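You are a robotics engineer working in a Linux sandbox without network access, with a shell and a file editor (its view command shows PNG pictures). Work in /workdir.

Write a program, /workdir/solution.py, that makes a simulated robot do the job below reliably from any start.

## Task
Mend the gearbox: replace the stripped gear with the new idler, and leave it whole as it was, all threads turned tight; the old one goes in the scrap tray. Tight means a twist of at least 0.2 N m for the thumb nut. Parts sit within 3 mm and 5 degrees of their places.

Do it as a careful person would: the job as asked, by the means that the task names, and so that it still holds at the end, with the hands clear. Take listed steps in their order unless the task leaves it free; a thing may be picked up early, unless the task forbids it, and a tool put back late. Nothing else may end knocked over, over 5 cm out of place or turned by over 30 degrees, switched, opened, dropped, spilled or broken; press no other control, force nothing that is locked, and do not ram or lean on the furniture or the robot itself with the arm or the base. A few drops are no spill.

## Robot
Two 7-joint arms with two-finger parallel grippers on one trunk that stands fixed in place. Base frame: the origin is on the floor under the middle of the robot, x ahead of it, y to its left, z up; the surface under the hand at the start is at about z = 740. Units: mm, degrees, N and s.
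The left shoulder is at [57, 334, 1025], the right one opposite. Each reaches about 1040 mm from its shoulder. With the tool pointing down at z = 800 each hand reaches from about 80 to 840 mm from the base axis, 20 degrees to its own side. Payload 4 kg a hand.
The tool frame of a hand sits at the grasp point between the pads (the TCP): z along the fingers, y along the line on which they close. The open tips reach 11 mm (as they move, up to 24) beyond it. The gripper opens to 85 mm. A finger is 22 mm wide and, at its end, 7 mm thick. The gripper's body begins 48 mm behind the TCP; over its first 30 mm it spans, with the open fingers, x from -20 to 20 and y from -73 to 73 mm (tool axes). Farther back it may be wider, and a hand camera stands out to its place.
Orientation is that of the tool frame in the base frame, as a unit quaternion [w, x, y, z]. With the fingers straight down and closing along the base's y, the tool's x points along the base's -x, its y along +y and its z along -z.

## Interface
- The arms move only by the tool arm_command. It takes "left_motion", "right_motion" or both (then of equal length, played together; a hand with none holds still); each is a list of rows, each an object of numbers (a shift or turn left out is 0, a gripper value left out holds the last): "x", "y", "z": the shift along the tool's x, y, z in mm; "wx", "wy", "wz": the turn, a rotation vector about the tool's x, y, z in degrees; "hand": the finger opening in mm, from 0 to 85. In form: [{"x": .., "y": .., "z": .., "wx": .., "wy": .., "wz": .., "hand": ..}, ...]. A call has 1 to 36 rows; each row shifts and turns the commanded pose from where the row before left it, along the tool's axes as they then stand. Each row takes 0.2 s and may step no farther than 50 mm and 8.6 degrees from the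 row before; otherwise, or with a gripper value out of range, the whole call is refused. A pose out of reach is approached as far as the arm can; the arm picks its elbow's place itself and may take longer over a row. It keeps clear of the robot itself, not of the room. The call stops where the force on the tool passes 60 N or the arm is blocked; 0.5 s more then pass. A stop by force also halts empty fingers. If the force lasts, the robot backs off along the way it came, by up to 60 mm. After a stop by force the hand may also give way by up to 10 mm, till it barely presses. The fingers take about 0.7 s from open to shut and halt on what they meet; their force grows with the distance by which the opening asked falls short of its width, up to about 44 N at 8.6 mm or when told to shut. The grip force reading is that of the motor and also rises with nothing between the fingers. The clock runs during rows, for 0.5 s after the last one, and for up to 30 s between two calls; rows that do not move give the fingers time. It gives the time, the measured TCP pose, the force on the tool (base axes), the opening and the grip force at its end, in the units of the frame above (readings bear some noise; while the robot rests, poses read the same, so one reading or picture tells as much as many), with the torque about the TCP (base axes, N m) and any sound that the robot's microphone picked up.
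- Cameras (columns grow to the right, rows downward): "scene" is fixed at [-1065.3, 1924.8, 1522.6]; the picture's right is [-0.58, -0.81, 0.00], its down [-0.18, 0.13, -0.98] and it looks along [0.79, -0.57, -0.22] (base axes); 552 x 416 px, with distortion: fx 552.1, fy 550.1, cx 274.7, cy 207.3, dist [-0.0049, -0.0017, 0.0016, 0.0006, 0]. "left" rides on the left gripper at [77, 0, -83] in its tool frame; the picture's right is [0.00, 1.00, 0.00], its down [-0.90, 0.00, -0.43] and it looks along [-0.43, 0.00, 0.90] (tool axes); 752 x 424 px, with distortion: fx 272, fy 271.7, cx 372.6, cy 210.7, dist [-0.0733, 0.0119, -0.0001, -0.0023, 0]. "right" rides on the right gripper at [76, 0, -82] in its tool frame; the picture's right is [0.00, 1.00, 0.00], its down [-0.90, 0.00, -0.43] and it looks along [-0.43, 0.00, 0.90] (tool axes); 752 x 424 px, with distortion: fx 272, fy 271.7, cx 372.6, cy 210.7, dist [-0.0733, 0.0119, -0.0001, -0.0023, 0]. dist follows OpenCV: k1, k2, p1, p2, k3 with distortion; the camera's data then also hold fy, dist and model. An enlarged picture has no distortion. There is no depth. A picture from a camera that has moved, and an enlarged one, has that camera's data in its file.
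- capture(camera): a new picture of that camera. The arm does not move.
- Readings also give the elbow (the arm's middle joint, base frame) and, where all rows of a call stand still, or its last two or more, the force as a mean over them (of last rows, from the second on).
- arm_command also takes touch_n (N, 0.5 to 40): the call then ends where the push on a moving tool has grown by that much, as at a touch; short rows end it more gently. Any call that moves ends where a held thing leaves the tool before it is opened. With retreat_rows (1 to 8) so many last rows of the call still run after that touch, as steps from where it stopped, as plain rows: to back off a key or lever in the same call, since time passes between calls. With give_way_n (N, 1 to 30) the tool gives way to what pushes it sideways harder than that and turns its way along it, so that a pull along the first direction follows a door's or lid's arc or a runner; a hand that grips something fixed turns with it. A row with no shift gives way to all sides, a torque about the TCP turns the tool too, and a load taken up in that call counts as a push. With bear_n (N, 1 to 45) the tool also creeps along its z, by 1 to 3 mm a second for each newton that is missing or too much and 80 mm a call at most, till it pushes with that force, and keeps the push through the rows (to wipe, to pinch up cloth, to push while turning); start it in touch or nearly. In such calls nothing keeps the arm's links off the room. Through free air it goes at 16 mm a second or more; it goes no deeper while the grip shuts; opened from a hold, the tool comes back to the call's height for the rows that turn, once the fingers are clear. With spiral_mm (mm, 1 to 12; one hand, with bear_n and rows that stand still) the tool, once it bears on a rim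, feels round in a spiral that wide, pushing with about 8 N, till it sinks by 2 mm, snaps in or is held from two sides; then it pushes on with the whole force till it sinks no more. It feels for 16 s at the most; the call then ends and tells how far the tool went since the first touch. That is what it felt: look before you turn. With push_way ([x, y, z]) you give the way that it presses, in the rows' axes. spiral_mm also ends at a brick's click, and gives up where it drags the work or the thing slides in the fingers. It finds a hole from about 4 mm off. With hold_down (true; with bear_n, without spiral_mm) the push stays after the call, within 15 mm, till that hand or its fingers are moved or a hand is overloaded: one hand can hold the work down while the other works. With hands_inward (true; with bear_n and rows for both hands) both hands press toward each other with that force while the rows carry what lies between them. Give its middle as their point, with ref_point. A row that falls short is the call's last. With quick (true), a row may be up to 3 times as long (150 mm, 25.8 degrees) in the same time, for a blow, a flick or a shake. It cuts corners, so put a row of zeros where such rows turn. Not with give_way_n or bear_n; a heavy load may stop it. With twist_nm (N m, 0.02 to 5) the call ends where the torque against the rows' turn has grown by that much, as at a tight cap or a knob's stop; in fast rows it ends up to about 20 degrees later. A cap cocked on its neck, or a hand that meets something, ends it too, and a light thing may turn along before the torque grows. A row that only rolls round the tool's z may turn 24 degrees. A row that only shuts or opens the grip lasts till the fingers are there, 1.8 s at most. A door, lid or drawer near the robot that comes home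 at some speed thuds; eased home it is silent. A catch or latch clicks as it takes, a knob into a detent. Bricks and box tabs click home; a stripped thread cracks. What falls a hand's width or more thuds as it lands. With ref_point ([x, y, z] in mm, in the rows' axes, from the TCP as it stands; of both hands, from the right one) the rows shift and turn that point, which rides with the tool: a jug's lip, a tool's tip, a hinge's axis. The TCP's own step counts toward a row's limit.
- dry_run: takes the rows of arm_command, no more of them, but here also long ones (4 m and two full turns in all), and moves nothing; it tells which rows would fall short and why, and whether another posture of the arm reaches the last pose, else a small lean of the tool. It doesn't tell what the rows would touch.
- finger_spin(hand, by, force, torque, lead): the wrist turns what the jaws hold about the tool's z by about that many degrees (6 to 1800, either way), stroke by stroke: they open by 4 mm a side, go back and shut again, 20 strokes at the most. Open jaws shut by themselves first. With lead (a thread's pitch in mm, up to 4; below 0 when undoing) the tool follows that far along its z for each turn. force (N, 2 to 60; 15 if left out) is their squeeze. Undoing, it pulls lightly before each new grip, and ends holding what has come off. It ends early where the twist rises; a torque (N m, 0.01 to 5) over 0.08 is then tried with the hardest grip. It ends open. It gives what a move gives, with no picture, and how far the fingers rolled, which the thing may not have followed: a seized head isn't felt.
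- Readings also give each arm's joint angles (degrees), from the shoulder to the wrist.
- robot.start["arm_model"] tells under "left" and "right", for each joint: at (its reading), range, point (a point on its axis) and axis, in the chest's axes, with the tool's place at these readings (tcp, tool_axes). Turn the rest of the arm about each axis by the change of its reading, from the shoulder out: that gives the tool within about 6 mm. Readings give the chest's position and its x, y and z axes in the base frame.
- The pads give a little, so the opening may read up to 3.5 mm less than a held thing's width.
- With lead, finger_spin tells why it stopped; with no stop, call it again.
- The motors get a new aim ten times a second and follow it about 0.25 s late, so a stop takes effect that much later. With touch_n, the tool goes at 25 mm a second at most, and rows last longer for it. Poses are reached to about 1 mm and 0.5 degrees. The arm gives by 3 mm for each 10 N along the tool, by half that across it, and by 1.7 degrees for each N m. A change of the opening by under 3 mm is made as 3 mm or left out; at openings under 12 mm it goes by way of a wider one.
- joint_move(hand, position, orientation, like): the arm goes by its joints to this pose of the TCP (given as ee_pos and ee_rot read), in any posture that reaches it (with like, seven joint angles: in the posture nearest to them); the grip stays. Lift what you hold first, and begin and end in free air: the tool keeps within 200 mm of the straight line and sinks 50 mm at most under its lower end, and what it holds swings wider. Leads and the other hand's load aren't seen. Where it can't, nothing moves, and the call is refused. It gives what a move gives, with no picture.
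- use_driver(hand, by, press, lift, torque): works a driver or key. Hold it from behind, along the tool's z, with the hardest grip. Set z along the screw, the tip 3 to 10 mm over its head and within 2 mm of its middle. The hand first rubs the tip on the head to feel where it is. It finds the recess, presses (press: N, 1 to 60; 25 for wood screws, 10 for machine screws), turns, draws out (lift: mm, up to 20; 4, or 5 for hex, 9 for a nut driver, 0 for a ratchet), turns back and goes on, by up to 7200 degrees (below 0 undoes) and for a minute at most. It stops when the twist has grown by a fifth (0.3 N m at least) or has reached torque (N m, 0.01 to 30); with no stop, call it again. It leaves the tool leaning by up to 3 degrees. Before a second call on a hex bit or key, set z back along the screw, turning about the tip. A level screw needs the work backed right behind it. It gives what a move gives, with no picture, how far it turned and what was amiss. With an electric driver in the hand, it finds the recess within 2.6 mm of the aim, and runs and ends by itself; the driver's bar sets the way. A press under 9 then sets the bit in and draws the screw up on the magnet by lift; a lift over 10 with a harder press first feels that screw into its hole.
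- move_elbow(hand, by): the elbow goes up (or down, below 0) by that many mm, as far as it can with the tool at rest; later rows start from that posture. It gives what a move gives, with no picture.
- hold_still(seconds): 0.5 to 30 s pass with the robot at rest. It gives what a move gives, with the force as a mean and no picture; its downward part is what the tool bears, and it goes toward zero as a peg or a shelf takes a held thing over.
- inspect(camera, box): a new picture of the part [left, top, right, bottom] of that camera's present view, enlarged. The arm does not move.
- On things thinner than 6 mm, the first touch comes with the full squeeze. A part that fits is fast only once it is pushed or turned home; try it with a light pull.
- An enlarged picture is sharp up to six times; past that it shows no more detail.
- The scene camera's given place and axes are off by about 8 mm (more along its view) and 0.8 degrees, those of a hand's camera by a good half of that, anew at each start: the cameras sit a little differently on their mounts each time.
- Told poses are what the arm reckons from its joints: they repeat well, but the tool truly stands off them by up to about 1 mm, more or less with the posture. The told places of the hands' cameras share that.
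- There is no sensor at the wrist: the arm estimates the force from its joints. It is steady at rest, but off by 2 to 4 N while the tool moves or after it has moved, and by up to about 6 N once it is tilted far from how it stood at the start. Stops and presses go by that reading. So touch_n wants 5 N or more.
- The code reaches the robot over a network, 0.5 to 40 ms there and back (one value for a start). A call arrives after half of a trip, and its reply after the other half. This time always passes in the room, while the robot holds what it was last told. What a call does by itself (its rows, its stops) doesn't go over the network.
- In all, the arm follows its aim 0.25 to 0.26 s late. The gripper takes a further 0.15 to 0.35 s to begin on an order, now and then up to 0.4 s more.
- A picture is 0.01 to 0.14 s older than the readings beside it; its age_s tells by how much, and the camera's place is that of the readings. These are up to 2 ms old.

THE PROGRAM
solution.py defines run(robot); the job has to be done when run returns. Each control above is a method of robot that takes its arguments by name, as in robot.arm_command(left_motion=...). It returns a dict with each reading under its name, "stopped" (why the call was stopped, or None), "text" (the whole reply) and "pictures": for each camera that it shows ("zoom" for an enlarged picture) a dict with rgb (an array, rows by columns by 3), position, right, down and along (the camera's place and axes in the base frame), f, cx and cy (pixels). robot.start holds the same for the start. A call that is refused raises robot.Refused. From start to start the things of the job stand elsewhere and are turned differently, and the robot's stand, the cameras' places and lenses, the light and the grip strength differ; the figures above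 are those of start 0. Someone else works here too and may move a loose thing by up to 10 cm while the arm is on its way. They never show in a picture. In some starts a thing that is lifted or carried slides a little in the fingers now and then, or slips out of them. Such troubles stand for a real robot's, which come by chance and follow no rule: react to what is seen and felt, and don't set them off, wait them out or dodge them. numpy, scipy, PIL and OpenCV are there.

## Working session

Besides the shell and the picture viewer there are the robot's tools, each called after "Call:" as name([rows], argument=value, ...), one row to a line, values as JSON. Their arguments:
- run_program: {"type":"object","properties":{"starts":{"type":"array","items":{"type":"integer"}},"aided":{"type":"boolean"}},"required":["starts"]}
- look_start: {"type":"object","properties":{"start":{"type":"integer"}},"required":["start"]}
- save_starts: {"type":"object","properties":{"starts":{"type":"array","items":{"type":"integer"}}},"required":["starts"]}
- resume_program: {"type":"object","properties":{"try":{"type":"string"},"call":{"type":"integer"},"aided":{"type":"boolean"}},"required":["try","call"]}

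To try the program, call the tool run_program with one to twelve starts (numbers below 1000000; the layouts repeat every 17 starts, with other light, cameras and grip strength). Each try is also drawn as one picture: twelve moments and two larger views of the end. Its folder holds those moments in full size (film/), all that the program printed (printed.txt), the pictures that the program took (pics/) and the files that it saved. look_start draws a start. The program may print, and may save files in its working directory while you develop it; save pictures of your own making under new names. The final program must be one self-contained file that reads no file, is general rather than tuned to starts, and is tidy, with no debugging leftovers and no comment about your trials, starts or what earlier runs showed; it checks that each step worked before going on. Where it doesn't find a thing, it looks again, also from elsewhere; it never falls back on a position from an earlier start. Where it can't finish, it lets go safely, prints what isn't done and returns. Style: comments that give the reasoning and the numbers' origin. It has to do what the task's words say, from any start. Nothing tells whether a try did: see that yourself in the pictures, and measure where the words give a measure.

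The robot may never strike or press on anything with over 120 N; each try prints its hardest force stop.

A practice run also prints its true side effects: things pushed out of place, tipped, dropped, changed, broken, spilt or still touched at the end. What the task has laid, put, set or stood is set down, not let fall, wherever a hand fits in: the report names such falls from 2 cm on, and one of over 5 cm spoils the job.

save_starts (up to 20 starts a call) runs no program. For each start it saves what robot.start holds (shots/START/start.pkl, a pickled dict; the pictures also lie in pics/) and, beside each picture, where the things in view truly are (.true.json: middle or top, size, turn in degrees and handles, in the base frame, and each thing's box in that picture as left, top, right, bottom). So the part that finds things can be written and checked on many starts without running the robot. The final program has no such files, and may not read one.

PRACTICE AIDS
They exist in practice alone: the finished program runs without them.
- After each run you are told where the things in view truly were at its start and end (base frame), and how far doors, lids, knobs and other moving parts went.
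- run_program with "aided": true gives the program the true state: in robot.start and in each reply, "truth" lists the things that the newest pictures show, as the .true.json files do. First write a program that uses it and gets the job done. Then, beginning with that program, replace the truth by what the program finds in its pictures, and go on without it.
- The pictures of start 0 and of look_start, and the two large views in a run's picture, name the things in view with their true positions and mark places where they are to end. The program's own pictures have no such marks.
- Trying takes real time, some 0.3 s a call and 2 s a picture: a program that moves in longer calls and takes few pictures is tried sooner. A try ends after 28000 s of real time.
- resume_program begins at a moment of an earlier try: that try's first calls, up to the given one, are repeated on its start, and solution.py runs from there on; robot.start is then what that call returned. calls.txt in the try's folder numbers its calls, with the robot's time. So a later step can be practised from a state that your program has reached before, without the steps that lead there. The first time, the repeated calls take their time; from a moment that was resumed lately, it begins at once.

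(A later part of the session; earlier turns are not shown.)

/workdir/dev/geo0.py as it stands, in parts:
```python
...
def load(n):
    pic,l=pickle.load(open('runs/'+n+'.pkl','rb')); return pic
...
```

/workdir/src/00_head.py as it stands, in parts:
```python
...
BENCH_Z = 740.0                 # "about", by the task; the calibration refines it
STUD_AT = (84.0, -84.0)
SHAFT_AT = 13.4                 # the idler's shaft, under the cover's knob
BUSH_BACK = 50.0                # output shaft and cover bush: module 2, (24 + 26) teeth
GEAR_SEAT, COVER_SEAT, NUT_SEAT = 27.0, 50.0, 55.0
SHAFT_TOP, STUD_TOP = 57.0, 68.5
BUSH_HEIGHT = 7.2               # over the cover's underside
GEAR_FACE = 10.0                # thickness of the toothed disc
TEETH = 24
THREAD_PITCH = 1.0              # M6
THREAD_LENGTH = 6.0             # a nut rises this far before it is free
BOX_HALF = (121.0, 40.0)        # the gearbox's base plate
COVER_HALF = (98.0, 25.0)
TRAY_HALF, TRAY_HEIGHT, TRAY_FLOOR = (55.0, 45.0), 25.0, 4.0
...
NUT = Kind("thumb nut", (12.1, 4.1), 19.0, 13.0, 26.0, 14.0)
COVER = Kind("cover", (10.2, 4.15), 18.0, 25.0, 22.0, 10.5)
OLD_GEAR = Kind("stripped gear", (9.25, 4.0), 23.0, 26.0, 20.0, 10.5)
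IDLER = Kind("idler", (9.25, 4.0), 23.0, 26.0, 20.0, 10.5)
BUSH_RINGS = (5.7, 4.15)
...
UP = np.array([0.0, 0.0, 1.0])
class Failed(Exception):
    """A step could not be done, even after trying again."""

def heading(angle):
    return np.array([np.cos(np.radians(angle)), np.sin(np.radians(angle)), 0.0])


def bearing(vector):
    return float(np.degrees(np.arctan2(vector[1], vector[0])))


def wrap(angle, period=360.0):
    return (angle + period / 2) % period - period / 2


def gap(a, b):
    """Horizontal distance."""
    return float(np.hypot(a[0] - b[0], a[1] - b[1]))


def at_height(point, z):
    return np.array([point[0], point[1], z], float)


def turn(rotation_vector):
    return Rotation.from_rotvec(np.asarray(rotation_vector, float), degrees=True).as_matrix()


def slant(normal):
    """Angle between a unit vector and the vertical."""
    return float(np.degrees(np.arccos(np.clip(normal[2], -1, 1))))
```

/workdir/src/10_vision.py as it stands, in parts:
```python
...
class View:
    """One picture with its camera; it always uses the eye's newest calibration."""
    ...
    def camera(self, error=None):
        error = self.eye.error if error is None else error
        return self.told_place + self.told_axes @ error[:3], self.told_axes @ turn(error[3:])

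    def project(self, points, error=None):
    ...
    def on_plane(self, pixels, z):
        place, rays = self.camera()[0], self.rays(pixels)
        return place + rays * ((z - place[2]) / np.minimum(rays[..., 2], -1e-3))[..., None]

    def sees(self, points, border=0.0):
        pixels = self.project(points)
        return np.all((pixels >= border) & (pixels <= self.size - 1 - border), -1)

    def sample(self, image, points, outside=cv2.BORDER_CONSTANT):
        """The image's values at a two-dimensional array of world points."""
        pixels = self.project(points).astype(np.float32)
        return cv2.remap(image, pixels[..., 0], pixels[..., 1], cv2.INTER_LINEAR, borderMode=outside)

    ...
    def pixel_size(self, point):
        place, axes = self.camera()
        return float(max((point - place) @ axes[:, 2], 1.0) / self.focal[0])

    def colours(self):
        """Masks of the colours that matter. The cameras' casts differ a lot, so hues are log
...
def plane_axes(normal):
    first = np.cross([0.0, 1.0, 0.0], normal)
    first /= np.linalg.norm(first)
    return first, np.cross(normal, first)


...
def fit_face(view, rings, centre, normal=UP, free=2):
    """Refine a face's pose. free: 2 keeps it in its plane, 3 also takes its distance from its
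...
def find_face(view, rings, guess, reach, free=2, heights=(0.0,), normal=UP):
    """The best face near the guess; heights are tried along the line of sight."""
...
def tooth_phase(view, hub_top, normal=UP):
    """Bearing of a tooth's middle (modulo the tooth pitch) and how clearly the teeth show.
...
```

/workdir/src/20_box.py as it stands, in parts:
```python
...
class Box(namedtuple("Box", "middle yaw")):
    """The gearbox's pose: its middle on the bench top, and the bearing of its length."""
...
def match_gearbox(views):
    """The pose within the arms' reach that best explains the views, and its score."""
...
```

View /tmp/a.png

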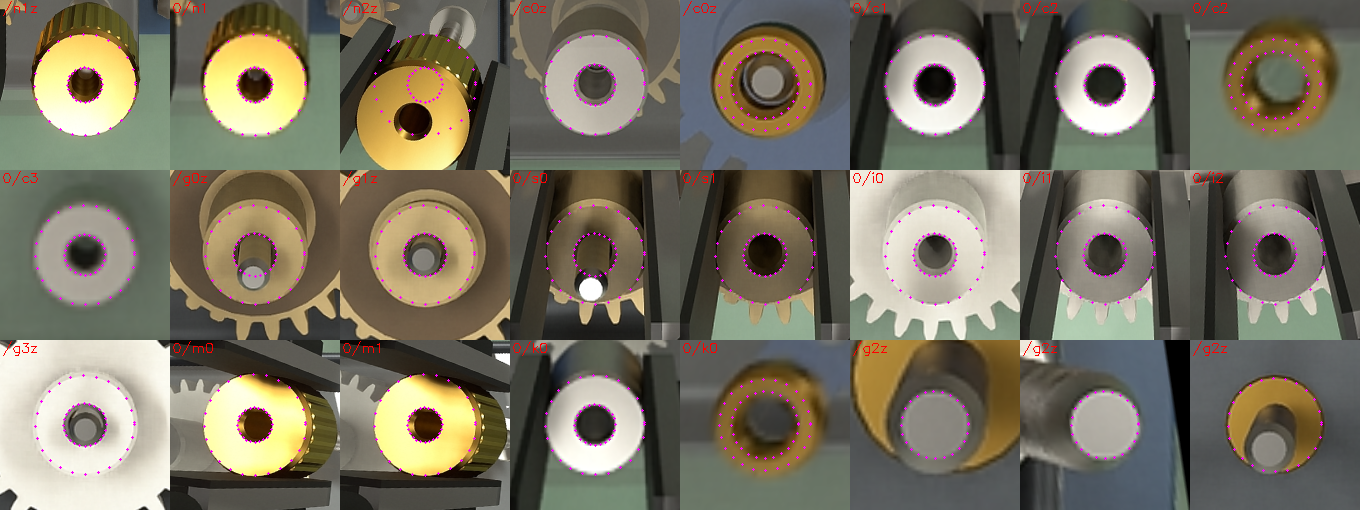

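```bash
cd /workdir && python3 - <<'EOF'
import pickle,numpy as np
for n in ['008_start0/s0','008_start0/g2z','007_start0/c0z','007_start0/c1']:
    pic,rd=pickle.load(open('runs/'+n+'.pkl','rb'))
    print(n,{k:(v.shape if k=='rgb' else v) for k,v in pic.items()})
EOF
grep -h "touch\|stopped" runs/008_start0/printed.txt runs/009_start0/printed.txt | cut -c1-260 | head -12; grep nudge runs/009_start0/printed.txt | cut -c1-160; cat runs/010_start0/printed.txt | cut -c1-170 | head -40
```

```text
008_start0/s0 {'position': array([554.2,  78.2, 886.1]), 'right': array([ 0.0048,  1.    , -0.002 ]), 'down': array([ 0.9039, -0.0036,  0.4276]), 'along': array([ 0.4276, -0.0039, -0.9039]), 'f': 746.3, 'cx': 382.4, 'cy': 85.1, 'age_s': 0.036, 'rgb': (421, 752, 3)}
008_start0/g2z {'position': array([619.8,  76. , 933.6]), 'right': array([-9.0e-04,  1.0e+00,  5.5e-03]), 'down': array([ 9.636e-01, -6.000e-04,  2.674e-01]), 'along': array([ 0.2673,  0.0056, -0.9636]), 'f': 649.5, 'cx': 406.4, 'cy': 373.6, 'age_s': 0.033, 'rgb': (421, 752, 3)}
007_start0/c0z {'position': array([555.3,  78.4, 963.3]), 'right': array([-3.0e-04,  1.0e+00, -4.4e-03]), 'down': array([0.9033, 0.0022, 0.429 ]), 'along': array([ 0.429 , -0.0038, -0.9033]), 'f': 797.5, 'cx': 367.0, 'cy': 242.6, 'age_s': 0.035, 'rgb': (421, 752, 3)}
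007_start0/c1 {'position': array([555.9,  78. , 904.4]), 'right': array([-2.0e-04,  1.0e+00, -4.5e-03]), 'down': array([0.9034, 0.0021, 0.4288]), 'along': array([ 0.4288, -0.004 , -0.9034]), 'f': 272.0, 'cx': 372.6, 'cy': 210.7, 'fy': 271.7, 'dist': array([-0.0733,  0.0119, -0.0001, -0.0023,  0.    ]), 'model': 'radial', 'age_s': 0.025, 'rgb': (424, 752, 3)}
go: 306s p=[545.8 290.5 775.6] yaw=-0.2 F=[-0.7, -0.7, 1.9] Tz=0.06 w=19.6 ['stopped in row 9 (left hand): the force on the tool changed by as much as was asked; the commanded pose now li']
go: 326s p=[630.5  78.3 813.2] yaw=2.9 F=[-1.2, -0.4, -0.5] Tz=-0.09 w=19.9 ['stopped in row 17 (left hand): the force on the tool changed by as much as was asked; the commanded pose now l']
go: 335s p=[630.1  78.  803.1] yaw=10.8 F=[0.4, 0.7, 1.1] Tz=-0.18 w=19.9 ['stopped in row 20 (left hand): the force on the tool changed by as much as was asked; the commanded pose now l']
go: 357s p=[629.8  77.9 823.5] yaw=0.1 F=[0.3, -0.4, 0.8] Tz=0.07 w=22.0 ['stopped in row 14 (left hand): the force on the tool changed by as much as was asked; the commanded pose now l']
go: 378s p=[630.1 149.2 828.9] yaw=-96.2 F=[0.5, 0.4, 0.0] Tz=-0.06 w=25.6 ['stopped in row 9 (left hand): the force on the tool changed by as much as was asked; the commanded pose now li']
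turn: 476s p=[630.2 148.8 820. ] yaw=-178.3 F=[-0.8, -0.3, 0.1] Tz=-0.25 w=25.6 ['stopped in row 11 (left hand): the torque grew by the amount asked; the commanded pose is now the measured one']
stopped in row 11 (left hand): the torque grew by the amount asked; the commanded pose is now the measured one
nudge: 479s p=[630.3 148.8 820. ] yaw=-179.4 F=[-0.1, 0.2, 0.3] Tz=0.39 w=25.6 
nudge: 480s p=[630.2 148.7 819.9] yaw=178.7 F=[0.1, -0.2, 0.0] Tz=0.02 w=25.6 
nudge: 481s p=[630.1 148.7 819.9] yaw=176.4 F=[-0.8, -0.2, 0.4] Tz=0.28 w=25.6 
nudge: 482s p=[630.1 148.7 819.9] yaw=174.5 F=[-0.9, -0.3, 0.5] Tz=0.3 w=25.6 
nudge: 484s p=[630.1 148.7 819.9] yaw=172.7 F=[0.6, -0.9, 0.5] Tz=-0.08 w=25.6 
nudge: 485s p=[630.  148.7 819.9] yaw=170.6 F=[0.3, -0.5, 0.7] Tz=-0.06 w=25.6 
nudge: 486s p=[630.  148.8 819.8] yaw=168.2 F=[0.1, 0.6, 1.2] Tz=0.03 w=25.6 
nudge: 487s p=[630.  148.7 819.8] yaw=166.3 F=[0.2, 0.0, 0.9] Tz=-0.14 w=25.6 
tight slow 0.3 turned 20.6 STOP [(112.0, [795.0, 814.0])] -0.15 
tight slow 0.3 turned 1.7 STOP [(112.0, [795.0, 814.0])] -0.39 
tight slow 0.5 turned 23.3 - [(111.0, [795.0, 814.0])] 0.3 
tight slow 0.5 turned 18.5 STOP [(109.0, [795.0, 814.0])] 0.06 
tight slow 0.7 turned 23.4 - [(108.0, [795.0, 814.0])] 0.27 
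tight slow 0.7 turned 23.6 - [(108.0, [795.0, 814.0])] 0.25 
tight slow 0.9 turned 23.4 - [(107.0, [795.0, 814.0])] 0.08 
tight slow 0.9 turned 23.4 - [(107.0, [795.0, 814.0])] 0.38 
finger_spin{'hand': 'left', 'by': 60, 'torque': 0.3, 'lead': 1.0, 'force': 30}: 564s p=[629.4 149.3 819.6] yaw=120.9 F=[-1.0, 0.7, 0.2] Tz=-0.02 w=38.4 ['fingers rolled: 
[(107.0, [795.0, 814.0])]
finger_spin{'hand': 'left', 'by': 60, 'torque': 0.6, 'lead': 1.0, 'force': 30}: 572s p=[630.  149.5 819.6] yaw=60.8 F=[-0.3, 0.1, 0.3] Tz=-0.04 w=38.4 ['fingers rolled: 6
[(105.0, [795.0, 814.0])]
undo slow 0.2 turned -0.7 STOP [(105.0, [795.0, 814.0])] 0.26 
undo slow 0.3 turned -1.0 STOP [(105.0, [795.0, 814.0])] 0.3 
undo slow 0.4 turned -2.8 STOP [(106.0, [795.0, 814.0])] 0.11 
undo slow 0.5 turned -17.4 - [(107.0, [795.0, 814.0])] -0.27 
undo slow 0.6 turned -17.7 - [(108.0, [795.0, 814.0])] -0.36 
undo slow 0.8 turned -18.1 - [(109.0, [795.0, 814.0])] -0.35 
free slow 0.15 turned -5.8 STOP [(110.0, [795.0, 814.0])] 0.12 
free slow 0.2 turned -0.7 STOP [(110.0, [795.0, 814.0])] 0.16 
free slow 0.3 turned -4.6 STOP [(110.0, [795.0, 814.0])] 0.14 
free slow 0.3 turned -1.3 STOP [(110.0, [795.0, 814.0])] 0.03 
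free slow 0.4 turned -1.0 STOP [(110.0, [795.0, 814.0])] 0.09 
redo slow 0.2 turned 2.2 STOP [(110.0, [795.0, 814.0])] -0.23 
redo slow 0.3 turned 1.8 STOP [(110.0, [795.0, 814.0])] -0.27 
redo slow 0.3 turned 2.1 STOP [(110.0, [795.0, 814.0])] -0.35 
redo slow 0.3 turned 5.6 STOP [(109.0, [795.0, 814.0])] -0.24 
redo slow 0.3 turned 3.4 STOP [(109.0, [795.0, 814.0])] -0.21 
redo slow 0.3 turned 4.0 STOP [(109.0, [795.0, 814.0])] -0.17 
redo slow 0.3 turned 1.1 STOP [(109.0, [795.0, 814.0])] -0.15 
redo slow 0.3 turned 11.2 STOP [(108.0, [795.0, 814.0])] -0.43 
redo slow 0.4 turned 5.3 STOP [(108.0, [795.0, 814.0])] -0.25 
redo slow 0.4 turned 35.0 - [(107.0, [795.0, 814.0])] 0.18 
redo slow 0.4 turned 36.0 - [(106.0, [795.0, 814.0])] 0.28 
go: 623s p=[ 420.  -118.9 1000.5] yaw=-0.2 F=[-2.5, -2.8, 0.2] Tz=-0.12 w=44.8 
go: 626s p=[ 420.4 -120.   980.8] yaw=59.9 F=[3.7, -0.7, 2.2] Tz=0.01 w=44.8 
```

```bash
cd /workdir && cat > src/30_hand.py <<'EOF'
# ---------------------------------------------------------------------------- the hands
SHOULDER = np.array([57.0, 334.0, 1025.0])      # the left one, as the task gives it
WRIST_BACK = 309.0              # from the TCP to the wrist's centre, by the arm model
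STRETCH_EASY, STRETCH_MOST = 695.0, 727.0       # shoulder to wrist; the straight arm spans 734
ROLL_RANGE = 300.0              # of the last joint's 360, with room for the elbow's swing
TIP = 24.0                      # the fingertips stand this far beyond the TCP when gripping
DOWN = np.diag([-1.0, 1.0, -1.0])
ROW_TURN, ROW_ROLL = 8.4, 24.0  # the limits of a row, the first with a margin for rounding
TOUCH = 7.0                     # clear of the 2 to 4 N by which the moving arm's estimate is off

# Corners of the fingers, gripper, camera and wrist in the tool frame, for keeping clear.
HAND_OUTLINE = np.array(
    [(sx * x, sy * y, z) for x, y, z in ((11, 28, TIP), (11, 50, -15), (20, 73, -48), (20, 35, -48))
     for sx in (-1, 1) for sy in (-1, 1)]
    + [(x, y, z) for x, z in ((60, -70), (100, -75), (100, -115), (72, -150)) for y in (-21, 21)]
    + [(50 * np.cos(a), 50 * np.sin(a), z) for a in np.arange(0, 6.28, 0.79) for z in (-130, -220)], float)


class Pose(namedtuple("Pose", "place yaw tilt")):
    """A tool pose: fingers down, then tilted (a rotation vector), then turned about the vertical.
    At yaw 0 the camera is on the robot's side of the fingers. Yaw is not wrapped, because it
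    stands for the last joint's angle."""

    @property
    def axes(self):
        return turn(self.yaw * UP) @ turn(self.tilt) @ DOWN

    def raised(self, by):
        return self._replace(place=self.place + by * UP)

    def toward(self, other, share):
        return Pose(*(a + share * (b - a) for a, b in zip(self, other)))

    def to_world(self, points):
        return self.place + points @ self.axes.T


def lean_tilt(lean):
    """A lean about the line on which the fingers close; above 0 it dips the camera."""
    return np.array([0.0, -lean, 0.0])


def tilt_onto(start, end):
    """The least rotation (as a vector) that takes one unit vector onto another."""
    axis = np.cross(start, end)
    size = np.linalg.norm(axis)
    return axis * np.degrees(np.arctan2(size, start @ end)) / max(size, 1e-9)


class Grip(namedtuple("Grip", "face tilt twist")):
    """How a part sits in the hand: the middle of its top face in the tool frame, the tool's
    tilt at which it is upright, and its bearing less the tool's yaw."""

    def pose(self, face, yaw):
        """The tool pose that has the part upright with its top face at that place."""
        pose = Pose(np.zeros(3), yaw, self.tilt)
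        return pose._replace(place=face - pose.to_world(self.face))


def planned_grip(kind, lean):
    """A round part stands upright between pads that lean about their closing line. Its axis
    crosses them 5 mm from their ends, nearer to the low corner the more they lean."""
    pad = np.array([0.15 * lean, 0.0, TIP - 5.0])
    angle = np.radians(abs(lean))
    low_corner = 5.0 * np.cos(angle) + (11.0 - abs(pad[0])) * np.sin(angle)
    up = Pose(pad, 0.0, lean_tilt(lean)).axes.T @ UP
    return Grip(pad + (kind.depth - low_corner) * up, lean_tilt(lean), 0.0)


class Hand:
    """One arm with its gripper and camera. Every move is reckoned from the measured pose."""

    def __init__(self, robot, readings, name):
        self.robot, self.readings, self.name = robot, readings, name
        self.side = 1.0 if name == "left" else -1.0
        self.shoulder = SHOULDER * [1, self.side, 1]
        self.eye = Eye()
        self.first_view = View(robot.start["pictures"][name], self.eye)
        self.first_pose = self.pose
        self.box = None             # the gearbox as this arm measures it
        self.part = None            # what it holds, and how
        self.grip = None

    @property
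    def pose(self):
        place = np.array(self.readings[self.name + "_ee_pos"], float)
        w, x, y, z = self.readings[self.name + "_ee_rot"]
        axes = Rotation.from_quat([x, y, z, w]).as_matrix()
        swing = tilt_onto(UP, -axes[:, 2])
        middle = self.yaw_at(place, ROLL_RANGE / 2)
        yaw = middle + wrap(bearing(-(turn(-swing) @ axes)[:, 0]) - middle)
        return Pose(place, yaw, turn(-yaw * UP) @ swing)

    @property
    def opening(self):
        return float(self.readings[self.name + "_grip_width"])

    def yaw_at(self, place, roll):
        """The yaw at which the last joint has used this much of its range."""
        return bearing(place - self.shoulder) + self.side * roll

    def yaws(self, place, period=15.0, offset=0.0):
        """All yaws of the form offset + k * period that the wrist can take at that place."""
        low, high = sorted(self.yaw_at(place, roll) for roll in (0.0, ROLL_RANGE))
        return np.arange(low + (offset - low) % period, high, period)

    def stretch(self, pose):
        return float(np.linalg.norm(pose.to_world(np.array([0.0, 0.0, -WRIST_BACK])) - self.shoulder))

    def send(self, rows, **options):
        """Play rows, 36 to a call; gives the reason if they were cut short."""
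        for first in range(0, len(rows), 36):
            reply = self.robot.arm_command(**{self.name + "_motion": rows[first:first + 36]}, **options)
            self.readings.update(reply)
            if reply["stopped"]:
                return reply["stopped"]
        return None

    def rows_through(self, poses, step):
        rows, last = [], self.pose
        for goal in poses:
            swept = abs(goal.yaw - last.yaw) + np.linalg.norm(goal.tilt - last.tilt)
            count = int(np.ceil(max(np.linalg.norm(goal.place - last.place) / step, swept / ROW_TURN, 1)))
            stops = [last.toward(goal, k / count) for k in range(count + 1)]
            for a, b in zip(stops, stops[1:]):
                spin = Rotation.from_matrix(a.axes.T @ b.axes).as_rotvec(degrees=True)
                values = np.r_[a.axes.T @ (b.place - a.place), spin]
                rows.append(dict(zip(("x", "y", "z", "wx", "wy", "wz"), map(float, values))))
            last = goal
        return rows

    def move(self, poses, step, opening=None):
        """Straight from pose to pose, by step mm a row; a still row lets the arm catch up."""
        rows = self.rows_through(poses, step) + [{}]
        if opening is not None:
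            rows[0]["hand"] = opening
        return self.send(rows)

    def feel(self, pose):
        """Toward the pose at 10 mm a second, till the first touch; tells whether there was one."""
        return self.send(self.rows_through([pose], 2.0), touch_n=TOUCH) is not None

    def set_opening(self, width):
        return self.send([{"hand": float(width)}])

    def look(self):
        return View(self.robot.capture(camera=self.name)["pictures"][self.name], self.eye)

    def zoom(self, point, radius):
        """An enlarged picture that shows at least this radius around the point."""
        as_at_first = self.first_pose.to_world((point - self.pose.place) @ self.pose.axes)
        size = self.first_view.size
        half = np.clip(radius / self.first_view.pixel_size(as_at_first), size[1] / 12, size[1] / 2 - 1)
        half = half * size / size[1]
        middle = np.clip(self.first_view.project(as_at_first), half, size - half)
        box = [int(value) for value in np.r_[middle - half, middle + half]]
        return View(self.robot.inspect(camera=self.name, box=box)["pictures"]["zoom"], self.eye)


def roll_rows(angle, lead=0.0):
    """Rows that turn the tool counterclockwise, seen from above, and rise by lead for each turn."""
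    count = int(np.ceil(abs(angle) / ROW_ROLL))
    return [{"wz": -angle / count, "z": -lead * angle / count / 360}] * count


EOF
cat > src/40_map.py <<'EOF'
# ---------------------------------------------------------------------------- the bench
Footprint = namedtuple("Footprint", "middle yaw half height")


class BenchMap:
    """How high things stand on the bench, on the safe side: whatever no picture has shown
    to be bare bench counts as occupied."""

    CELL = 4.0
    CORNER = np.array([60.0, -800.0])
    LEVEL = 10.0
    UNKNOWN_HEIGHT = 85.0       # the tallest tools on such a bench
    LOOSE_HEIGHT = 25.0         # any part may be moved anywhere, so carry over at least this
    TENT_HEIGHT = 270.0         # leaflets stand as tents
    TENT_SLOPE = 6.0            # twice as steep as their sides, since their ends are upright

    def __init__(self):
        self.x, self.y = np.mgrid[self.CORNER[0]:1150:self.CELL, self.CORNER[1]:800:self.CELL]
        self.points = np.stack([self.x, self.y, np.full_like(self.x, BENCH_Z)], -1)
        self.things = {}        # footprints of what has been recognised or put down
        self.survey([], {})

    def disc(self, radius):
        return cv2.getStructuringElement(cv2.MORPH_ELLIPSE, (2 * int(round(radius / self.CELL)) + 1,) * 2)

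    def covered(self, print_, margin=0.0):
        dx, dy = self.x - print_.middle[0], self.y - print_.middle[1]
        c, s, _ = heading(print_.yaw)
        return ((np.abs(dx * c + dy * s) < print_.half[0] + margin)
                & (np.abs(dy * c - dx * s) < print_.half[1] + margin))

    def survey(self, views, things):
        bare, white = np.zeros(self.x.shape, bool), np.zeros(self.x.shape, bool)
        for view in views:
            bare |= view.sample(view.colours()["bench"].astype(np.float32), self.points) > 0.9
            white |= view.sample(view.colours()["white"].astype(np.float32), self.points) > 0.5
        # Stray greenish specks are not bench; what lies outside the bench's outline is floor.
        bare = cv2.morphologyEx(bare.astype(np.uint8), cv2.MORPH_OPEN, self.disc(4)) > 0
        broad = cv2.morphologyEx(bare.astype(np.uint8), cv2.MORPH_OPEN, self.disc(24))
        self.top = np.zeros(bare.shape, np.uint8)
        if broad.any():
            cv2.fillConvexPoly(self.top, cv2.convexHull(cv2.findNonZero(broad)), 1)
        self.bare = bare & (self.top > 0)
        # A known thing hides some bench behind it, which needn't count as a tall unknown.
        known = np.zeros(bare.shape, bool)
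        for print_ in things.values():
            known |= self.covered(print_, 25.0)
        hidden = ~bare & ~known
        paper = cv2.morphologyEx((white & hidden).astype(np.uint8), cv2.MORPH_CLOSE, self.disc(30)) & hidden
        paper = cv2.dilate(cv2.morphologyEx(paper, cv2.MORPH_OPEN, self.disc(32)), self.disc(16)) & hidden
        inside = ndimage.distance_transform_edt(paper) * self.CELL
        unknown = hidden & (paper == 0) & (cv2.erode(self.top, self.disc(12)) > 0)
        bulky = cv2.morphologyEx(unknown.astype(np.uint8), cv2.MORPH_OPEN, self.disc(8)) > 0
        self.ground = np.maximum(np.minimum(self.TENT_SLOPE * inside, self.TENT_HEIGHT),
                                 bulky * self.UNKNOWN_HEIGHT)
        self.things = dict(things)
        self.refresh()

    def note(self, name, print_):
        """Enter where a thing is now; None when it has left the bench."""
        self.things.pop(name, None)
        if print_ is not None:
            self.things[name] = print_
        self.refresh()

    def refresh(self):
        height = self.ground.copy()
        for print_ in self.things.values():
            height = np.maximum(height, self.covered(print_) * print_.height)
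        self.skyline = np.maximum(cv2.dilate(height.astype(np.float32), self.disc(12)), self.LOOSE_HEIGHT)
        # For each level, the distance to the nearest thing that stands higher.
        self.room = np.array([
            cv2.distanceTransform((height <= level).astype(np.uint8), cv2.DIST_L2, 5).clip(0, 100) * self.CELL
            for level in np.arange(0, self.TENT_HEIGHT + 1, self.LEVEL)])

    def cells(self, points):
        index = np.round((points[..., :2] - self.CORNER) / self.CELL).astype(int)
        return tuple(np.moveaxis(np.clip(index, 0, np.array(self.x.shape) - 1), -1, 0))

    def clearance(self, points):
        """The least sideways distance from these points to anything as high as they are."""
        levels = np.clip((points[:, 2] - BENCH_Z) // self.LEVEL, 0, len(self.room) - 1).astype(int)
        return float(self.room[(levels,) + self.cells(points)].min())

    def lift_needed(self, points):
        """How far these points must rise to pass 10 mm over everything."""
        return float(np.max(BENCH_Z + self.skyline[self.cells(points)] + 10.0 - points[:, 2]))

    def free_places(self, half, yaws, near):
        """Places (with their yaws) where a rectangle has bare bench all round, nearest first."""
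        free = self.bare & (cv2.erode(self.top, self.disc(25)) > 0)
        for print_ in self.things.values():
            free &= ~self.covered(print_, 6.0)
        span = int(np.hypot(*half) / self.CELL) + 1
        dx, dy = np.mgrid[-span:span + 1, -span:span + 1] * self.CELL
        places = []
        for extra, yaw in yaws:
            c, s, _ = heading(yaw)
            shape = (np.abs(dx * c + dy * s) <= half[0]) & (np.abs(dy * c - dx * s) <= half[1])
            fits = cv2.erode(free.astype(np.uint8), shape.astype(np.uint8))[::3, ::3] > 0
            places += [(gap(p, near) + extra, p, yaw) for p in self.points[::3, ::3][fits]]
        places.sort(key=lambda entry: entry[0])
        return [(p, yaw) for _, p, yaw in places]


EOF
cat >> src/20_box.py <<'EOF'
def gearbox_marks(box):
    """The round faces on the closed gearbox: their circles and their places."""
    return ([(NUT.rings, box.point(along, NUT_SEAT + NUT.height)) for along in STUD_AT]
            + [(COVER.rings, box.point(SHAFT_AT, COVER_SEAT + COVER.height))])


def adjust(eye, box, sightings):
    """Fit the camera's error and the gearbox's pose to sightings (view, mark, pixel, distance).
    Gives the gearbox and each sighting's miss in mm."""
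    views = list({id(s[0]): s[0] for s in sightings}.values())

    def misses(values):
        error, marks = values[:6], gearbox_marks(Box(values[6:9], values[9]))
        result = []
        for view, mark, pixel, distance in sightings:
            point = marks[mark][1] + values[10:].reshape(-1, 3)[views.index(view)]
            across = (view.project(point, error) - pixel) * distance / view.focal[0]
            # A circle's size tells its distance some ten times less well than its place.
            result.append([*across, 0.1 * (np.linalg.norm(point - view.camera(error)[0]) - distance)])
        return np.array(result)

    def residuals(values):
        # Spreads by the task: the mount some 5 mm and 0.5 degrees, each told pose up to 1 mm.
        soft = np.arcsinh(misses(values).ravel() / 0.15)
        return np.r_[soft, values[:3] / 5, values[3:6] / 0.5, (values[8] - BENCH_Z) / 2, values[10:] / 0.4]

    values = least_squares(residuals, np.r_[eye.error, box.middle, box.yaw, np.zeros(3 * len(views))]).x
    eye.error = values[:6]
    return Box(values[6:9], float(values[9])), np.linalg.norm(misses(values), axis=1)


def sight_marks(view, box, reach):
    """The gearbox's round faces that show well in this view."""
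    sightings = []
    for mark, (rings, place) in enumerate(gearbox_marks(box)):
        if view.sees(place, 15):
            face = find_face(view, rings, place, reach, 3, (0.0, -7.0, 7.0) if reach > 8 else (0.0,))
            if face.quality > 0.6 and abs(face.centre[2] - place[2]) < 2 + reach:
                distance = np.linalg.norm(face.centre - view.camera()[0])
                sightings.append((view, mark, view.project(face.centre), distance))
    return sightings


def round_patches(views, colour, radius, z, area):
    """Places in the area (an array of points) where a view shows a lone round patch of the
    colour, most distinct first."""
    cell = float(area[1, 0, 0] - area[0, 0, 0])
    points = np.dstack([area[..., :2], np.full(area.shape[:2], z)])
    span = int((radius + 18) / cell) + 1
    distance = np.hypot(*np.mgrid[-span:span + 1, -span:span + 1]) * cell
    inner, outer = distance <= radius - 1, (distance > radius + 8) & (distance < radius + 18)
    kernel = (inner / inner.sum() - outer / outer.sum()).astype(np.float32)
    score = np.max([cv2.filter2D(view.sample(view.colours()[colour].astype(np.float32), points), -1, kernel)
                    for view in views], 0)
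    smooth = cv2.GaussianBlur(score, (0, 0), 1.0)
    peaks = (smooth == ndimage.maximum_filter(smooth, 2 * span + 1)) & (score > 0.4)
    order = np.argsort(-score[peaks])
    return list(zip(points[peaks][order], score[peaks][order]))


def match_tray(views, area):
    """The red tray's footprint and the share of it that is seen red. Bare bench within the
    outline counts against a place, and red outside; what is hidden counts neither way."""
    cell = float(area[1, 0, 0] - area[0, 0, 0])
    points = np.dstack([area[..., :2], np.full(area.shape[:2], BENCH_Z + TRAY_HEIGHT / 2)])
    red, bench = (np.mean([view.sample(view.colours()[colour].astype(np.float32), points) for view in views], 0)
                  for colour in ("red", "bench"))
    seen = np.maximum(red + bench, 0.5 / len(views))
    red, bench = red / seen, bench / seen
    span = int((np.hypot(*TRAY_HALF) + 20) / cell)
    dx, dy = np.mgrid[-span:span + 1, -span:span + 1] * cell
    best = (-np.inf, None, 0.0)
    for yaw in range(0, 180, 6):
        c, s, _ = heading(yaw)
        beyond = np.maximum(np.abs(dx * c + dy * s) - TRAY_HALF[0], np.abs(dy * c - dx * s) - TRAY_HALF[1])
        inner, outer = (beyond <= 0).astype(np.float32), ((beyond > 0) & (beyond < 20)).astype(np.float32)
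        share = cv2.filter2D(red, -1, inner / inner.sum())
        score = share + cv2.filter2D(bench - red, -1, outer / inner.sum() / 2) - cv2.filter2D(bench, -1, inner / inner.sum())
        i, j = np.unravel_index(np.argmax(score), score.shape)
        if score[i, j] > best[0]:
            best = (score[i, j], Footprint(at_height(points[i, j], BENCH_Z), yaw, TRAY_HALF, TRAY_HEIGHT), share[i, j])
    return best[1], float(best[2])


EOF
```

```text
(no output)
```

```bash
cd /workdir && python3 - <<'EOF'
s=open('src/30_hand.py').read()
s=s.replace('''    def rows_through(self, poses, step):
        rows, last = [], self.pose
        for goal in poses:
''','''    def rows_through(self, legs):
        """Rows that go straight from pose to pose; a leg is a pose and the mm for each row."""
        rows, last = [], self.pose
        for goal, step in legs:
''')
s=s.replace('''        """Straight from pose to pose, by step mm a row; a still row lets the arm catch up."""
        rows = self.rows_through(poses, step) + [{}]
''','''        """Through the poses by step mm a row; a still row at the end lets the arm catch up."""
        rows = self.rows_through([(pose, step) for pose in poses]) + [{}]
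''')
s=s.replace('''        """Toward the pose at 10 mm a second, till the first touch; tells whether there was one."""
        return self.send(self.rows_through([pose], 2.0), touch_n=TOUCH) is not None
''','''        """Down toward the pose till the first touch, the last 14 mm at 10 mm a second.
        Tells whether there was a touch."""
        legs = [(pose.raised(14), 4.0)] if self.pose.place[2] > pose.place[2] + 18 else []
        return self.send(self.rows_through(legs + [(pose, 2.0)]), touch_n=TOUCH) is not None
''')
s=s.replace('''            self.readings.update(reply)
            if reply["stopped"]:
''','''            self.readings.update(reply)
            if self.part is not None and self.opening < self.part.kind.width / 2:
                self.lose_part()
            if reply["stopped"]:
''')
s=s.replace('''    def rows_through(self, legs):''','''    def lose_part(self):
        part, self.part = self.part, None
        part.face = at_height(self.pose.to_world(self.grip.face), self.bench + part.kind.height)
        raise Mishap(f"the {part.kind.name} slipped out of the fingers")

    def rows_through(self, legs):''')
s=s.replace('''    def yaw_at(self, place, roll):''','''    @property
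    def bench(self):
        """The bench top's height as this arm measures it."""
        return self.box.middle[2]

    def yaw_at(self, place, roll):''')
open('src/30_hand.py','w').write(s)
s=open('src/00_head.py').read()
s=s.replace('''def heading(angle):''','''class Mishap(Exception):
    """Something went wrong that another try may put right."""


def heading(angle):''')
open('src/00_head.py','w').write(s)
EOF
cat > src/50_work.py <<'EOF'
# ---------------------------------------------------------------------------- handling
class Part:
    """A loose part: where its top face was last, and its bearing (a tooth's, or the cover's length)."""

    def __init__(self, kind, label, face, yaw=0.0):
        self.kind, self.label, self.face, self.yaw = kind, label, face, yaw

    def footprint(self):
        height = self.face[2] - BENCH_Z + 2
        if self.kind is COVER:
            return Footprint(self.face - SHAFT_AT * heading(self.yaw), self.yaw, COVER_HALF, height)
        return Footprint(self.face, 0.0, (self.kind.radius,) * 2, height)


# Where a part's top face is to be. yaw: the cover's bearing, None for round parts; leans: those
# the tool may have; roomy: the fingers are known to have room, whatever the map says.
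Station = namedtuple("Station", "face yaw leans roomy")
ANY_LEAN = (0, 3, -3, 6, -6, 10, -10, 14, -14, 18, -18, 22, -22, 26, -26, 30, -30)
SMALL_LEAN = ANY_LEAN[:5]
HOVER = 42.0                    # from here the fingers pass over the gearbox and the camera sees under them
TRIES = 5


class Worker:
    """Finding, taking, carrying and setting down, with whichever hand suits."""

    def __init__(self, robot):
        readings = dict(robot.start)
        self.hands = [Hand(robot, readings, name) for name in ("left", "right")]
        self.views = [hand.first_view for hand in self.hands]
        self.map = BenchMap()
        self.parts = []
        self.parked = set()

    # ---- moving about
    def park(self, hand):
        """High up and out to its own side, where the other arm has room."""
        if hand not in self.parked:
            place = np.array([330.0, 470.0 * hand.side, 1100.0])
            self.travel(hand, Pose(place, hand.yaw_at(place, 30.0), np.zeros(3)))
            self.parked.add(hand)

    def use(self, hand):
        for other in self.hands:
            if other is not hand:
                self.park(other)
        self.parked.discard(hand)

    def outline(self, hand, pose):
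        """Points on the hand and on the underside of what it holds."""
        points = pose.to_world(HAND_OUTLINE)
        if hand.part is None:
            return points
        kind, yaw = hand.part.kind, pose.yaw + hand.grip.twist
        foot = pose.to_world(hand.grip.face) - kind.height * UP
        if kind is COVER:
            rim = [(along - SHAFT_AT) * heading(yaw) + across * heading(yaw + 90)
                   for along in np.linspace(-1, 1, 9) * COVER_HALF[0] for across in (-COVER_HALF[1], COVER_HALF[1])]
        else:
            rim = [kind.radius * heading(angle) for angle in range(0, 360, 45)]
        return np.vstack([points, foot + np.array(rim)])

    def travel(self, hand, goal, opening=None):
        """Go to the goal, or as near above it as is safe, no higher on the way than need be."""
        start, step = hand.pose, 45.0 if hand.part is None else 25.0
        swept = abs(goal.yaw - start.yaw) + np.linalg.norm(goal.tilt - start.tilt)
        count = int(np.ceil(max(np.linalg.norm(goal.place - start.place) / (0.9 * step), swept / ROW_TURN, 1)))
        poses = [start.toward(goal, share) for share in np.linspace(0, 1, 3 * count + 1)]
        least = [pose.place[2] + self.map.lift_needed(self.outline(hand, pose)) for pose in poses]
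        least = ndimage.maximum_filter1d(least, 7, mode="nearest")[::3]
        line = np.linspace(max(start.place[2], least[0]), max(goal.place[2], least[-1]), count + 1)
        path = [pose._replace(place=at_height(pose.place, z)) for pose, z in zip(poses[::3], np.maximum(line, least))]
        stopped = hand.move(path if path[0].place[2] > start.place[2] + 1 else path[1:], step, opening)
        off = np.linalg.norm(hand.pose.place - path[-1].place)
        dbg('travel', hand.name, path[-1].place, 'yaw %.0f' % goal.yaw, goal.tilt, 'top %.0f' % max(least), 'stretch %.0f' % hand.stretch(path[-1]), 'off %.1f' % off, stopped or '')  #DBG
        if stopped or off > 10:
            raise Mishap(f"the {hand.name} arm didn't get where it was going ({stopped})")

    # ---- planning
    def strain(self, hand, pose, roomy=True, hover=HOVER):
        """How near a pose comes to the arm's limit and to other things; infinite if too near."""
        stretch = max(hand.stretch(pose), hand.stretch(pose.raised(hover)))
        if stretch > STRETCH_MOST:
            return np.inf
        points = HAND_OUTLINE[HAND_OUTLINE[:, 2] < -40] if roomy else HAND_OUTLINE
        room = self.map.clearance(pose.to_world(points))
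        return np.inf if room < 6 else max(0.0, stretch - STRETCH_EASY) / 10 + max(0.0, 40 - room) / 4

    def best_pose(self, hand, grip, station, period=360.0):
        """The easiest pose at a station, and its cost. A round part allows any yaw; otherwise
        yaws a period apart do."""
        if station.yaw is None:
            yaws = hand.yaws(station.face)
        else:
            yaws = hand.yaws(station.face, period, station.yaw - grip.twist)
        best = (np.inf, None)
        for yaw in yaws:
            pose = grip.pose(station.face, yaw)
            # Other things being equal, the camera stays on the robot's side: the wrist turns least.
            cost = self.strain(hand, pose, station.roomy) + abs(yaw - hand.yaw_at(station.face, 20)) / 250
            if cost < best[0]:
                best = (cost, pose)
        return best

    def plan(self, kind, stations, hands=None):
        """The hand and grip that serve all the stations best, with the pose at the first.
        The fingers close along the cover's length, so that it can't swing between them."""
        best = (np.inf, None)
        for hand in hands or self.hands:
            for lean in min((station.leans for station in stations), key=len):
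                extra = 0.5 * abs(lean) + (1.0 if lean else 0.0) + (0.5 if hand in self.parked else 0.0)
                for twist in (90.0, -90.0) if kind is COVER else (0.0,):
                    if extra < best[0]:
                        grip = planned_grip(kind, lean)._replace(twist=twist)
                        options = [self.best_pose(hand, grip, station) for station in stations]
                        cost = extra + sum(option[0] for option in options)
                        if cost < best[0]:
                            best = (cost, (hand, grip, options[0][1]))
        return best[1]

    def station_of(self, part):
        raised = part.face[2] > BENCH_Z + part.kind.height + 12
        return Station(part.face, part.yaw if part.kind is COVER else None, ANY_LEAN, raised)

    def free_station(self, part, hand, grip, near, then=None):
        """The nearest bare place where this grip can set the part down, and from where some
        hand can take it on to the station then."""
        if part.kind is COVER:
            half = (COVER_HALF[0] + 10, COVER_HALF[1] + 14)
            yaws = [(abs(by), hand.box.yaw + by) for by in (0, 30, -30, 60, -60, 90, -90)]
        else:
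            half, yaws = (42.0, 42.0), [(0, 0.0)]
        tried = []
        for middle, yaw in self.map.free_places(half, yaws, near):
            if any(gap(middle, other) < 20 and yaw == other_yaw for other, other_yaw in tried):
                continue
            tried.append((middle, yaw))
            face = at_height(middle, hand.bench + part.kind.height)
            if part.kind is COVER:
                station = Station(face + SHAFT_AT * heading(yaw), yaw, ANY_LEAN, False)
            else:
                station = Station(face, None, ANY_LEAN, False)
            # The strain is kept low, since the part may yet be moved a little before it is taken again.
            if (self.best_pose(hand, grip, station)[0] < (4 if len(tried) < 60 else np.inf)
                    and (then is None or self.plan(part.kind, [station, then]))):
                return station
            if len(tried) > 400:
                break
        raise Failed(f"there is no free place for the {part.label}")

    # ---- looking
    def viewpoint(self, hand, focus, roll, lean=0.0, height=130.0):
        """A pose from which the camera has the focus well clear of the fingers, or None."""
        inward = heading(bearing(hand.shoulder - focus))
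        best = (np.inf, None)
        for ahead in (45, 20, -5, -30):
            for back in (0, 30, 60, 100, 150, 220):
                yaw = hand.yaw_at(focus, roll)
                place = at_height(focus, BENCH_Z + height) + ahead * heading(yaw) + back * inward
                pose = Pose(place, hand.yaw_at(place, roll), lean_tilt(lean))
                pose = pose.raised(max(0.0, self.map.lift_needed(pose.to_world(HAND_OUTLINE))))
                cost = (self.strain(hand, pose, False, 0.0) + (45 - ahead + back) / 15
                        + (pose.place[2] - place[2]) / 10)
                if cost < best[0]:
                    best = (cost, pose)
        return best[1]

    def views_of(self, focus, rolls=(20, 200), height=190.0):
        """New pictures of a place, from opposite sides, by the nearer hand."""
        hand = min(self.hands, key=lambda h: gap(h.shoulder, focus) + (30 if h in self.parked else 0))
        self.use(hand)
        views = []
        for roll in rolls:
            pose = self.viewpoint(hand, focus, roll, 0.0, height)
            if pose is not None:
                self.travel(hand, pose, 85.0)
                views.append(hand.look())
        return views

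    def candidates(self, part, views, reach):
        """Places near its last one where these views show something like the part."""
        looks = {NUT.name: [("brass", 12)], OLD_GEAR.name: [("beige", 24)], IDLER.name: [("white", 24)],
                 COVER.name: [("white", 10), ("brass", 6)]}[part.kind.name]
        x, y = np.mgrid[-reach:reach:2.5, -reach:reach:2.5]
        area = part.face + np.dstack([x, y, 0 * x])
        others = [other.face for other in self.parts if other is not part and other.kind is part.kind]
        found = []
        for colour, radius in looks:
            for place, score in round_patches(views, colour, radius, BENCH_Z + 0.6 * part.kind.height, area):
                if self.map.top[self.map.cells(place)] and all(gap(place, other) > 15 for other in others):
                    found.append((gap(place, part.face) / (2.5 * reach) - score, place))
        found.sort(key=lambda entry: entry[0])
        dbg('candidates', part.label, [(round(-s, 2), p[:2].round()) for s, p in found[:5]])  #DBG
        return [at_height(place, self.hands[0].bench + part.kind.height) for _, place in found[:4]]

    def guesses(self, part):
        """Where to look for a part: where it was, then near there, then all over the bench."""
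        last = part.face
        yield last
        for focus, height, reach in ((last, 190.0, 220.0), (self.hands[0].box.middle, 300.0, 600.0)):
            part.face = at_height(last, self.hands[0].bench + part.kind.height)
            views = self.views_of(focus, height=height)
            if views:
                yield from self.candidates(part, views, reach)

    def examine(self, hand, part):
        """Measure a part that stands near its last place, from above. False if it isn't there."""
        cover = part.kind is COVER
        view = hand.zoom(part.face, 62.0 if cover else 42.0)
        face = find_face(view, part.kind.rings, part.face, 55.0 if cover else 16.0, 3, (0.0, 5.0))
        dbg('examine', part.label, face.centre, face.centre - part.face, 'q %.2f' % face.quality)  #DBG
        if face.quality < 0.45 or abs(face.centre[2] - part.face[2]) > 9:
            return False
        centre = face.centre
        if abs(centre[2] - part.face[2]) < 3:
            # It stands where it should, and that height is surer than the one from its size.
            centre = view.on_plane(view.project(centre), part.face[2])
        if cover:
            yaw = cover_bearing(view, centre, UP, part.yaw)
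            if yaw is None:
                return False
            part.yaw = yaw
        elif part.kind is not NUT:
            yaw, clearness = tooth_phase(view, centre)
            dbg('   teeth %.2f clear %.2f' % (yaw, clearness))  #DBG
            if clearness < 0.15:
                return False
            part.yaw = yaw
        part.face = centre
        return True

    def check_grip(self, hand):
        """Measure how the part sits in the fingers now, since it may have slid."""
        part, pose = hand.part, hand.pose
        guess = pose.to_world(hand.grip.face)
        view = hand.zoom(guess, 36.0 if part.kind is COVER else 30.0)
        upright = turn(pose.yaw * UP) @ turn(pose.tilt) @ turn(-hand.grip.tilt) @ UP
        face = find_face(view, part.kind.rings, guess, 9.0, 5, (0.0, -5.0, 4.0), upright)
        dbg('grip', part.label, (face.centre - guess) @ pose.axes, 'tilt %.1f' % slant(face.normal), 'q %.2f' % face.quality, 'w', hand.opening)  #DBG
        if face.quality < 0.45:
            return False
        if np.linalg.norm(tilt_onto(upright, face.normal)) < 3:
            # The shape tells the tilt to a degree or two only.
            face = fit_face(view, part.kind.rings, face.centre, upright, 3)
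        to_level = turn(-pose.tilt) @ turn(-pose.yaw * UP)
        tilt = tilt_onto(to_level @ face.normal, UP)
        twist = hand.grip.twist
        if part.kind is not NUT:
            if part.kind is COVER:
                yaw = cover_bearing(view, face.centre, face.normal, pose.yaw + twist)
            else:
                yaw, clearness = tooth_phase(view, face.centre, face.normal)
                dbg('   teeth in hand %.2f (expected %.2f) clear %.2f' % (yaw, wrap(pose.yaw + twist, 15), clearness))  #DBG
                yaw = yaw if clearness > 0.12 else None
            if yaw is not None:
                ex, ey = plane_axes(face.normal)
                mark = ex * np.cos(np.radians(yaw)) + ey * np.sin(np.radians(yaw))
                twist = bearing(turn(tilt) @ to_level @ mark)
        hand.grip = Grip((face.centre - pose.place) @ pose.axes, tilt, twist)
        return True

    # ---- taking and leaving
    def approach(self, part, goal, hands):
        """Find the part and hover over it with the hand and grip that suit it and its goal.
        Gives the hand, the grip, and whether they can also serve the goal."""
        self.map.note(part.label, None)
        for guess in self.guesses(part):
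            part.face = guess
            for _ in range(3):
                here, last, last_yaw = self.station_of(part), part.face, part.yaw
                direct = self.plan(part.kind, [here, goal], hands) if goal else None
                plan = direct or self.plan(part.kind, [here])
                if plan is None:
                    break
                hand, grip, pose = plan
                self.use(hand)
                self.travel(hand, pose.raised(HOVER), 60.0)
                if not self.examine(hand, part):
                    break
                if gap(part.face, last) < 8 and (part.kind is not COVER or abs(wrap(part.yaw - last_yaw)) < 8):
                    return hand, grip, direct is not None
        raise Failed(f"the {part.label} is nowhere to be found within reach")

    def close_on(self, hand, part, grip, yaw):
        """From above it, put the fingers round the part and shut them."""
        pose = grip.pose(part.face, yaw)
        stopped = hand.move([pose.raised(part.kind.depth + 14)], 15.0, part.kind.width + 14)
        touched = stopped or hand.feel(pose)
        if not touched or hand.pose.place[2] < pose.place[2] + 2:
            hand.set_opening(0)
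            dbg('close', part.label, hand.pose.place - pose.place, 'w', hand.opening, 'force', hand.readings[hand.name + '_grasp_force'], touched)  #DBG
            # The pads give, so the opening may read up to 3.5 mm less than the width.
            if -3.5 < hand.opening - part.kind.width < 1.5:
                return
            hand.set_opening(part.kind.width + 20)
        hand.move([hand.pose.raised(HOVER)], 10.0)
        raise Mishap(f"the fingers missed the {part.label}")

    def take(self, part, goal=None, hands=None):
        """Pick the part up with a hand that can bring it to the goal. If no one grip can, the
        part is first set down nearer."""
        for _ in range(3):
            hand, grip, direct = self.approach(part, goal, hands)
            yaw = hand.pose.yaw
            if part.kind is COVER:
                yaw += wrap(part.yaw - grip.twist - yaw)
            self.close_on(hand, part, grip, yaw)
            hand.part, hand.grip = part, grip._replace(twist=wrap(part.yaw - hand.pose.yaw))
            self.lift(hand)
            if direct or goal is None:
                return hand
            self.lay_aside(hand, goal)
        raise Failed(f"the {part.label} can't be brought within reach of its place")

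    def lift(self, hand):
        """Slowly straight up, till the part is off any stud or shaft."""
        foot = hand.pose.to_world(hand.grip.face)[2] - hand.part.kind.height - hand.bench
        pin_top = STUD_TOP if hand.part.kind in (NUT, COVER) else SHAFT_TOP
        if hand.move([hand.pose.raised(pin_top + 5 - foot if foot > 15 else 8.0)], 4.0):
            raise Mishap(f"the {hand.part.label} jams")

    def release(self, hand):
        part, hand.part = hand.part, None
        pose = hand.pose
        part.face, part.yaw = pose.to_world(hand.grip.face), pose.yaw + hand.grip.twist
        hand.set_opening(part.kind.width + 16)
        hand.move([hand.pose.raised(part.kind.depth + 12)], 8.0)

    def set_down(self, hand, station):
        """Lower the part till it stands. False, and still held, if it met something else first."""
        pose = self.best_pose(hand, hand.grip, station)[1]
        if pose is None:
            return False
        self.travel(hand, pose.raised(15))
        touched = hand.feel(pose.raised(-6))
        above = hand.pose.place[2] - pose.place[2]
        dbg('set down', hand.part.label, station.face, 'above %.1f' % above, touched)  #DBG
        # A part that has slid down in the fingers meets the bench a few mm early.
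        if touched and above < 7:
            part = hand.part
            self.release(hand)
            part.face = at_height(part.face, station.face[2])
            return True
        hand.move([hand.pose.raised(15)], 8.0)
        return False

    def lay_aside(self, hand, then=None):
        """Put what the hand holds on a bare place of the bench."""
        part = hand.part
        self.map.note(part.label, None)
        near = hand.pose.place if then is None else then.face
        for attempt in range(TRIES):
            station = self.free_station(part, hand, hand.grip, near, then)
            if self.set_down(hand, station):
                self.map.note(part.label, part.footprint())
                return
            self.map.note(f"something at {station.face.round()}", Footprint(station.face, 0.0, (30.0, 30.0), 30.0))
            self.check_grip(hand)
        raise Failed(f"the {part.label} couldn't be set down")


EOF
cat > src/60_job.py <<'EOF'
# ---------------------------------------------------------------------------- the job
class Job(Worker):
    HIGH = 1060.0               # the fingertips are above the leaflets from here on
    CLEAR_MATCH = 3.6           # a gearbox in plain view scores 4 to 5, other things under 3
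    STROKE_MOST = 264.0         # eleven rows of rolling
    LOOSE_OPENING = NUT.width + 8

    def __init__(self, robot):
        super().__init__(robot)
        self.box = self.tray = self.cover = self.old_gear = self.idler = None
        self.nuts, self.nut_hands, self.seated = {}, {}, {}
        self.mesh_phase = 0.0

    def steps(self):
        first, second = STUD_AT
        return [
            ("find the gearbox and calibrate the cameras", self.survey),
            ("take the first thumb nut off", lambda: self.take_nut_off(first)),
            ("take the second thumb nut off", lambda: self.take_nut_off(second)),
            ("take the cover off", self.take_cover_off),
            ("put the stripped gear in the scrap tray", self.scrap_old_gear),
            ("fit the new idler", self.fit_idler),
            ("put the cover back", self.fit_cover),
            ("screw the first thumb nut tight", lambda: self.fit_nut(first)),
            ("screw the second thumb nut tight", lambda: self.fit_nut(second)),
            ("check the result and take the hands away", self.finish),
        ]

    # ---- getting to know the bench
    def survey(self):
        for hand in self.hands:
            if hand.pose.place[2] < self.HIGH:
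                hand.move([hand.pose.raised(self.HIGH - hand.pose.place[2])], 30.0)
        self.find_gearbox()
        self.update_map()
        for hand in self.hands[::-1]:
            self.calibrate(hand)
        self.box = self.hands[0].box
        self.update_map()
        self.list_parts()

    def find_gearbox(self):
        lookouts = [(hand, x, y, roll) for x, y, roll in ((450, 60, 60), (450, 380, 20), (560, 220, 200))
                    for hand in self.hands]
        while True:
            self.box, score = match_gearbox(self.views)
            dbg('gearbox', self.box, score)  #DBG
            if score > self.CLEAR_MATCH:
                return
            if not lookouts:
                raise Failed("no gearbox is to be seen")
            hand, x, y, roll = lookouts.pop(0)
            self.use(hand)
            place = np.array([x, y * hand.side, self.HIGH])
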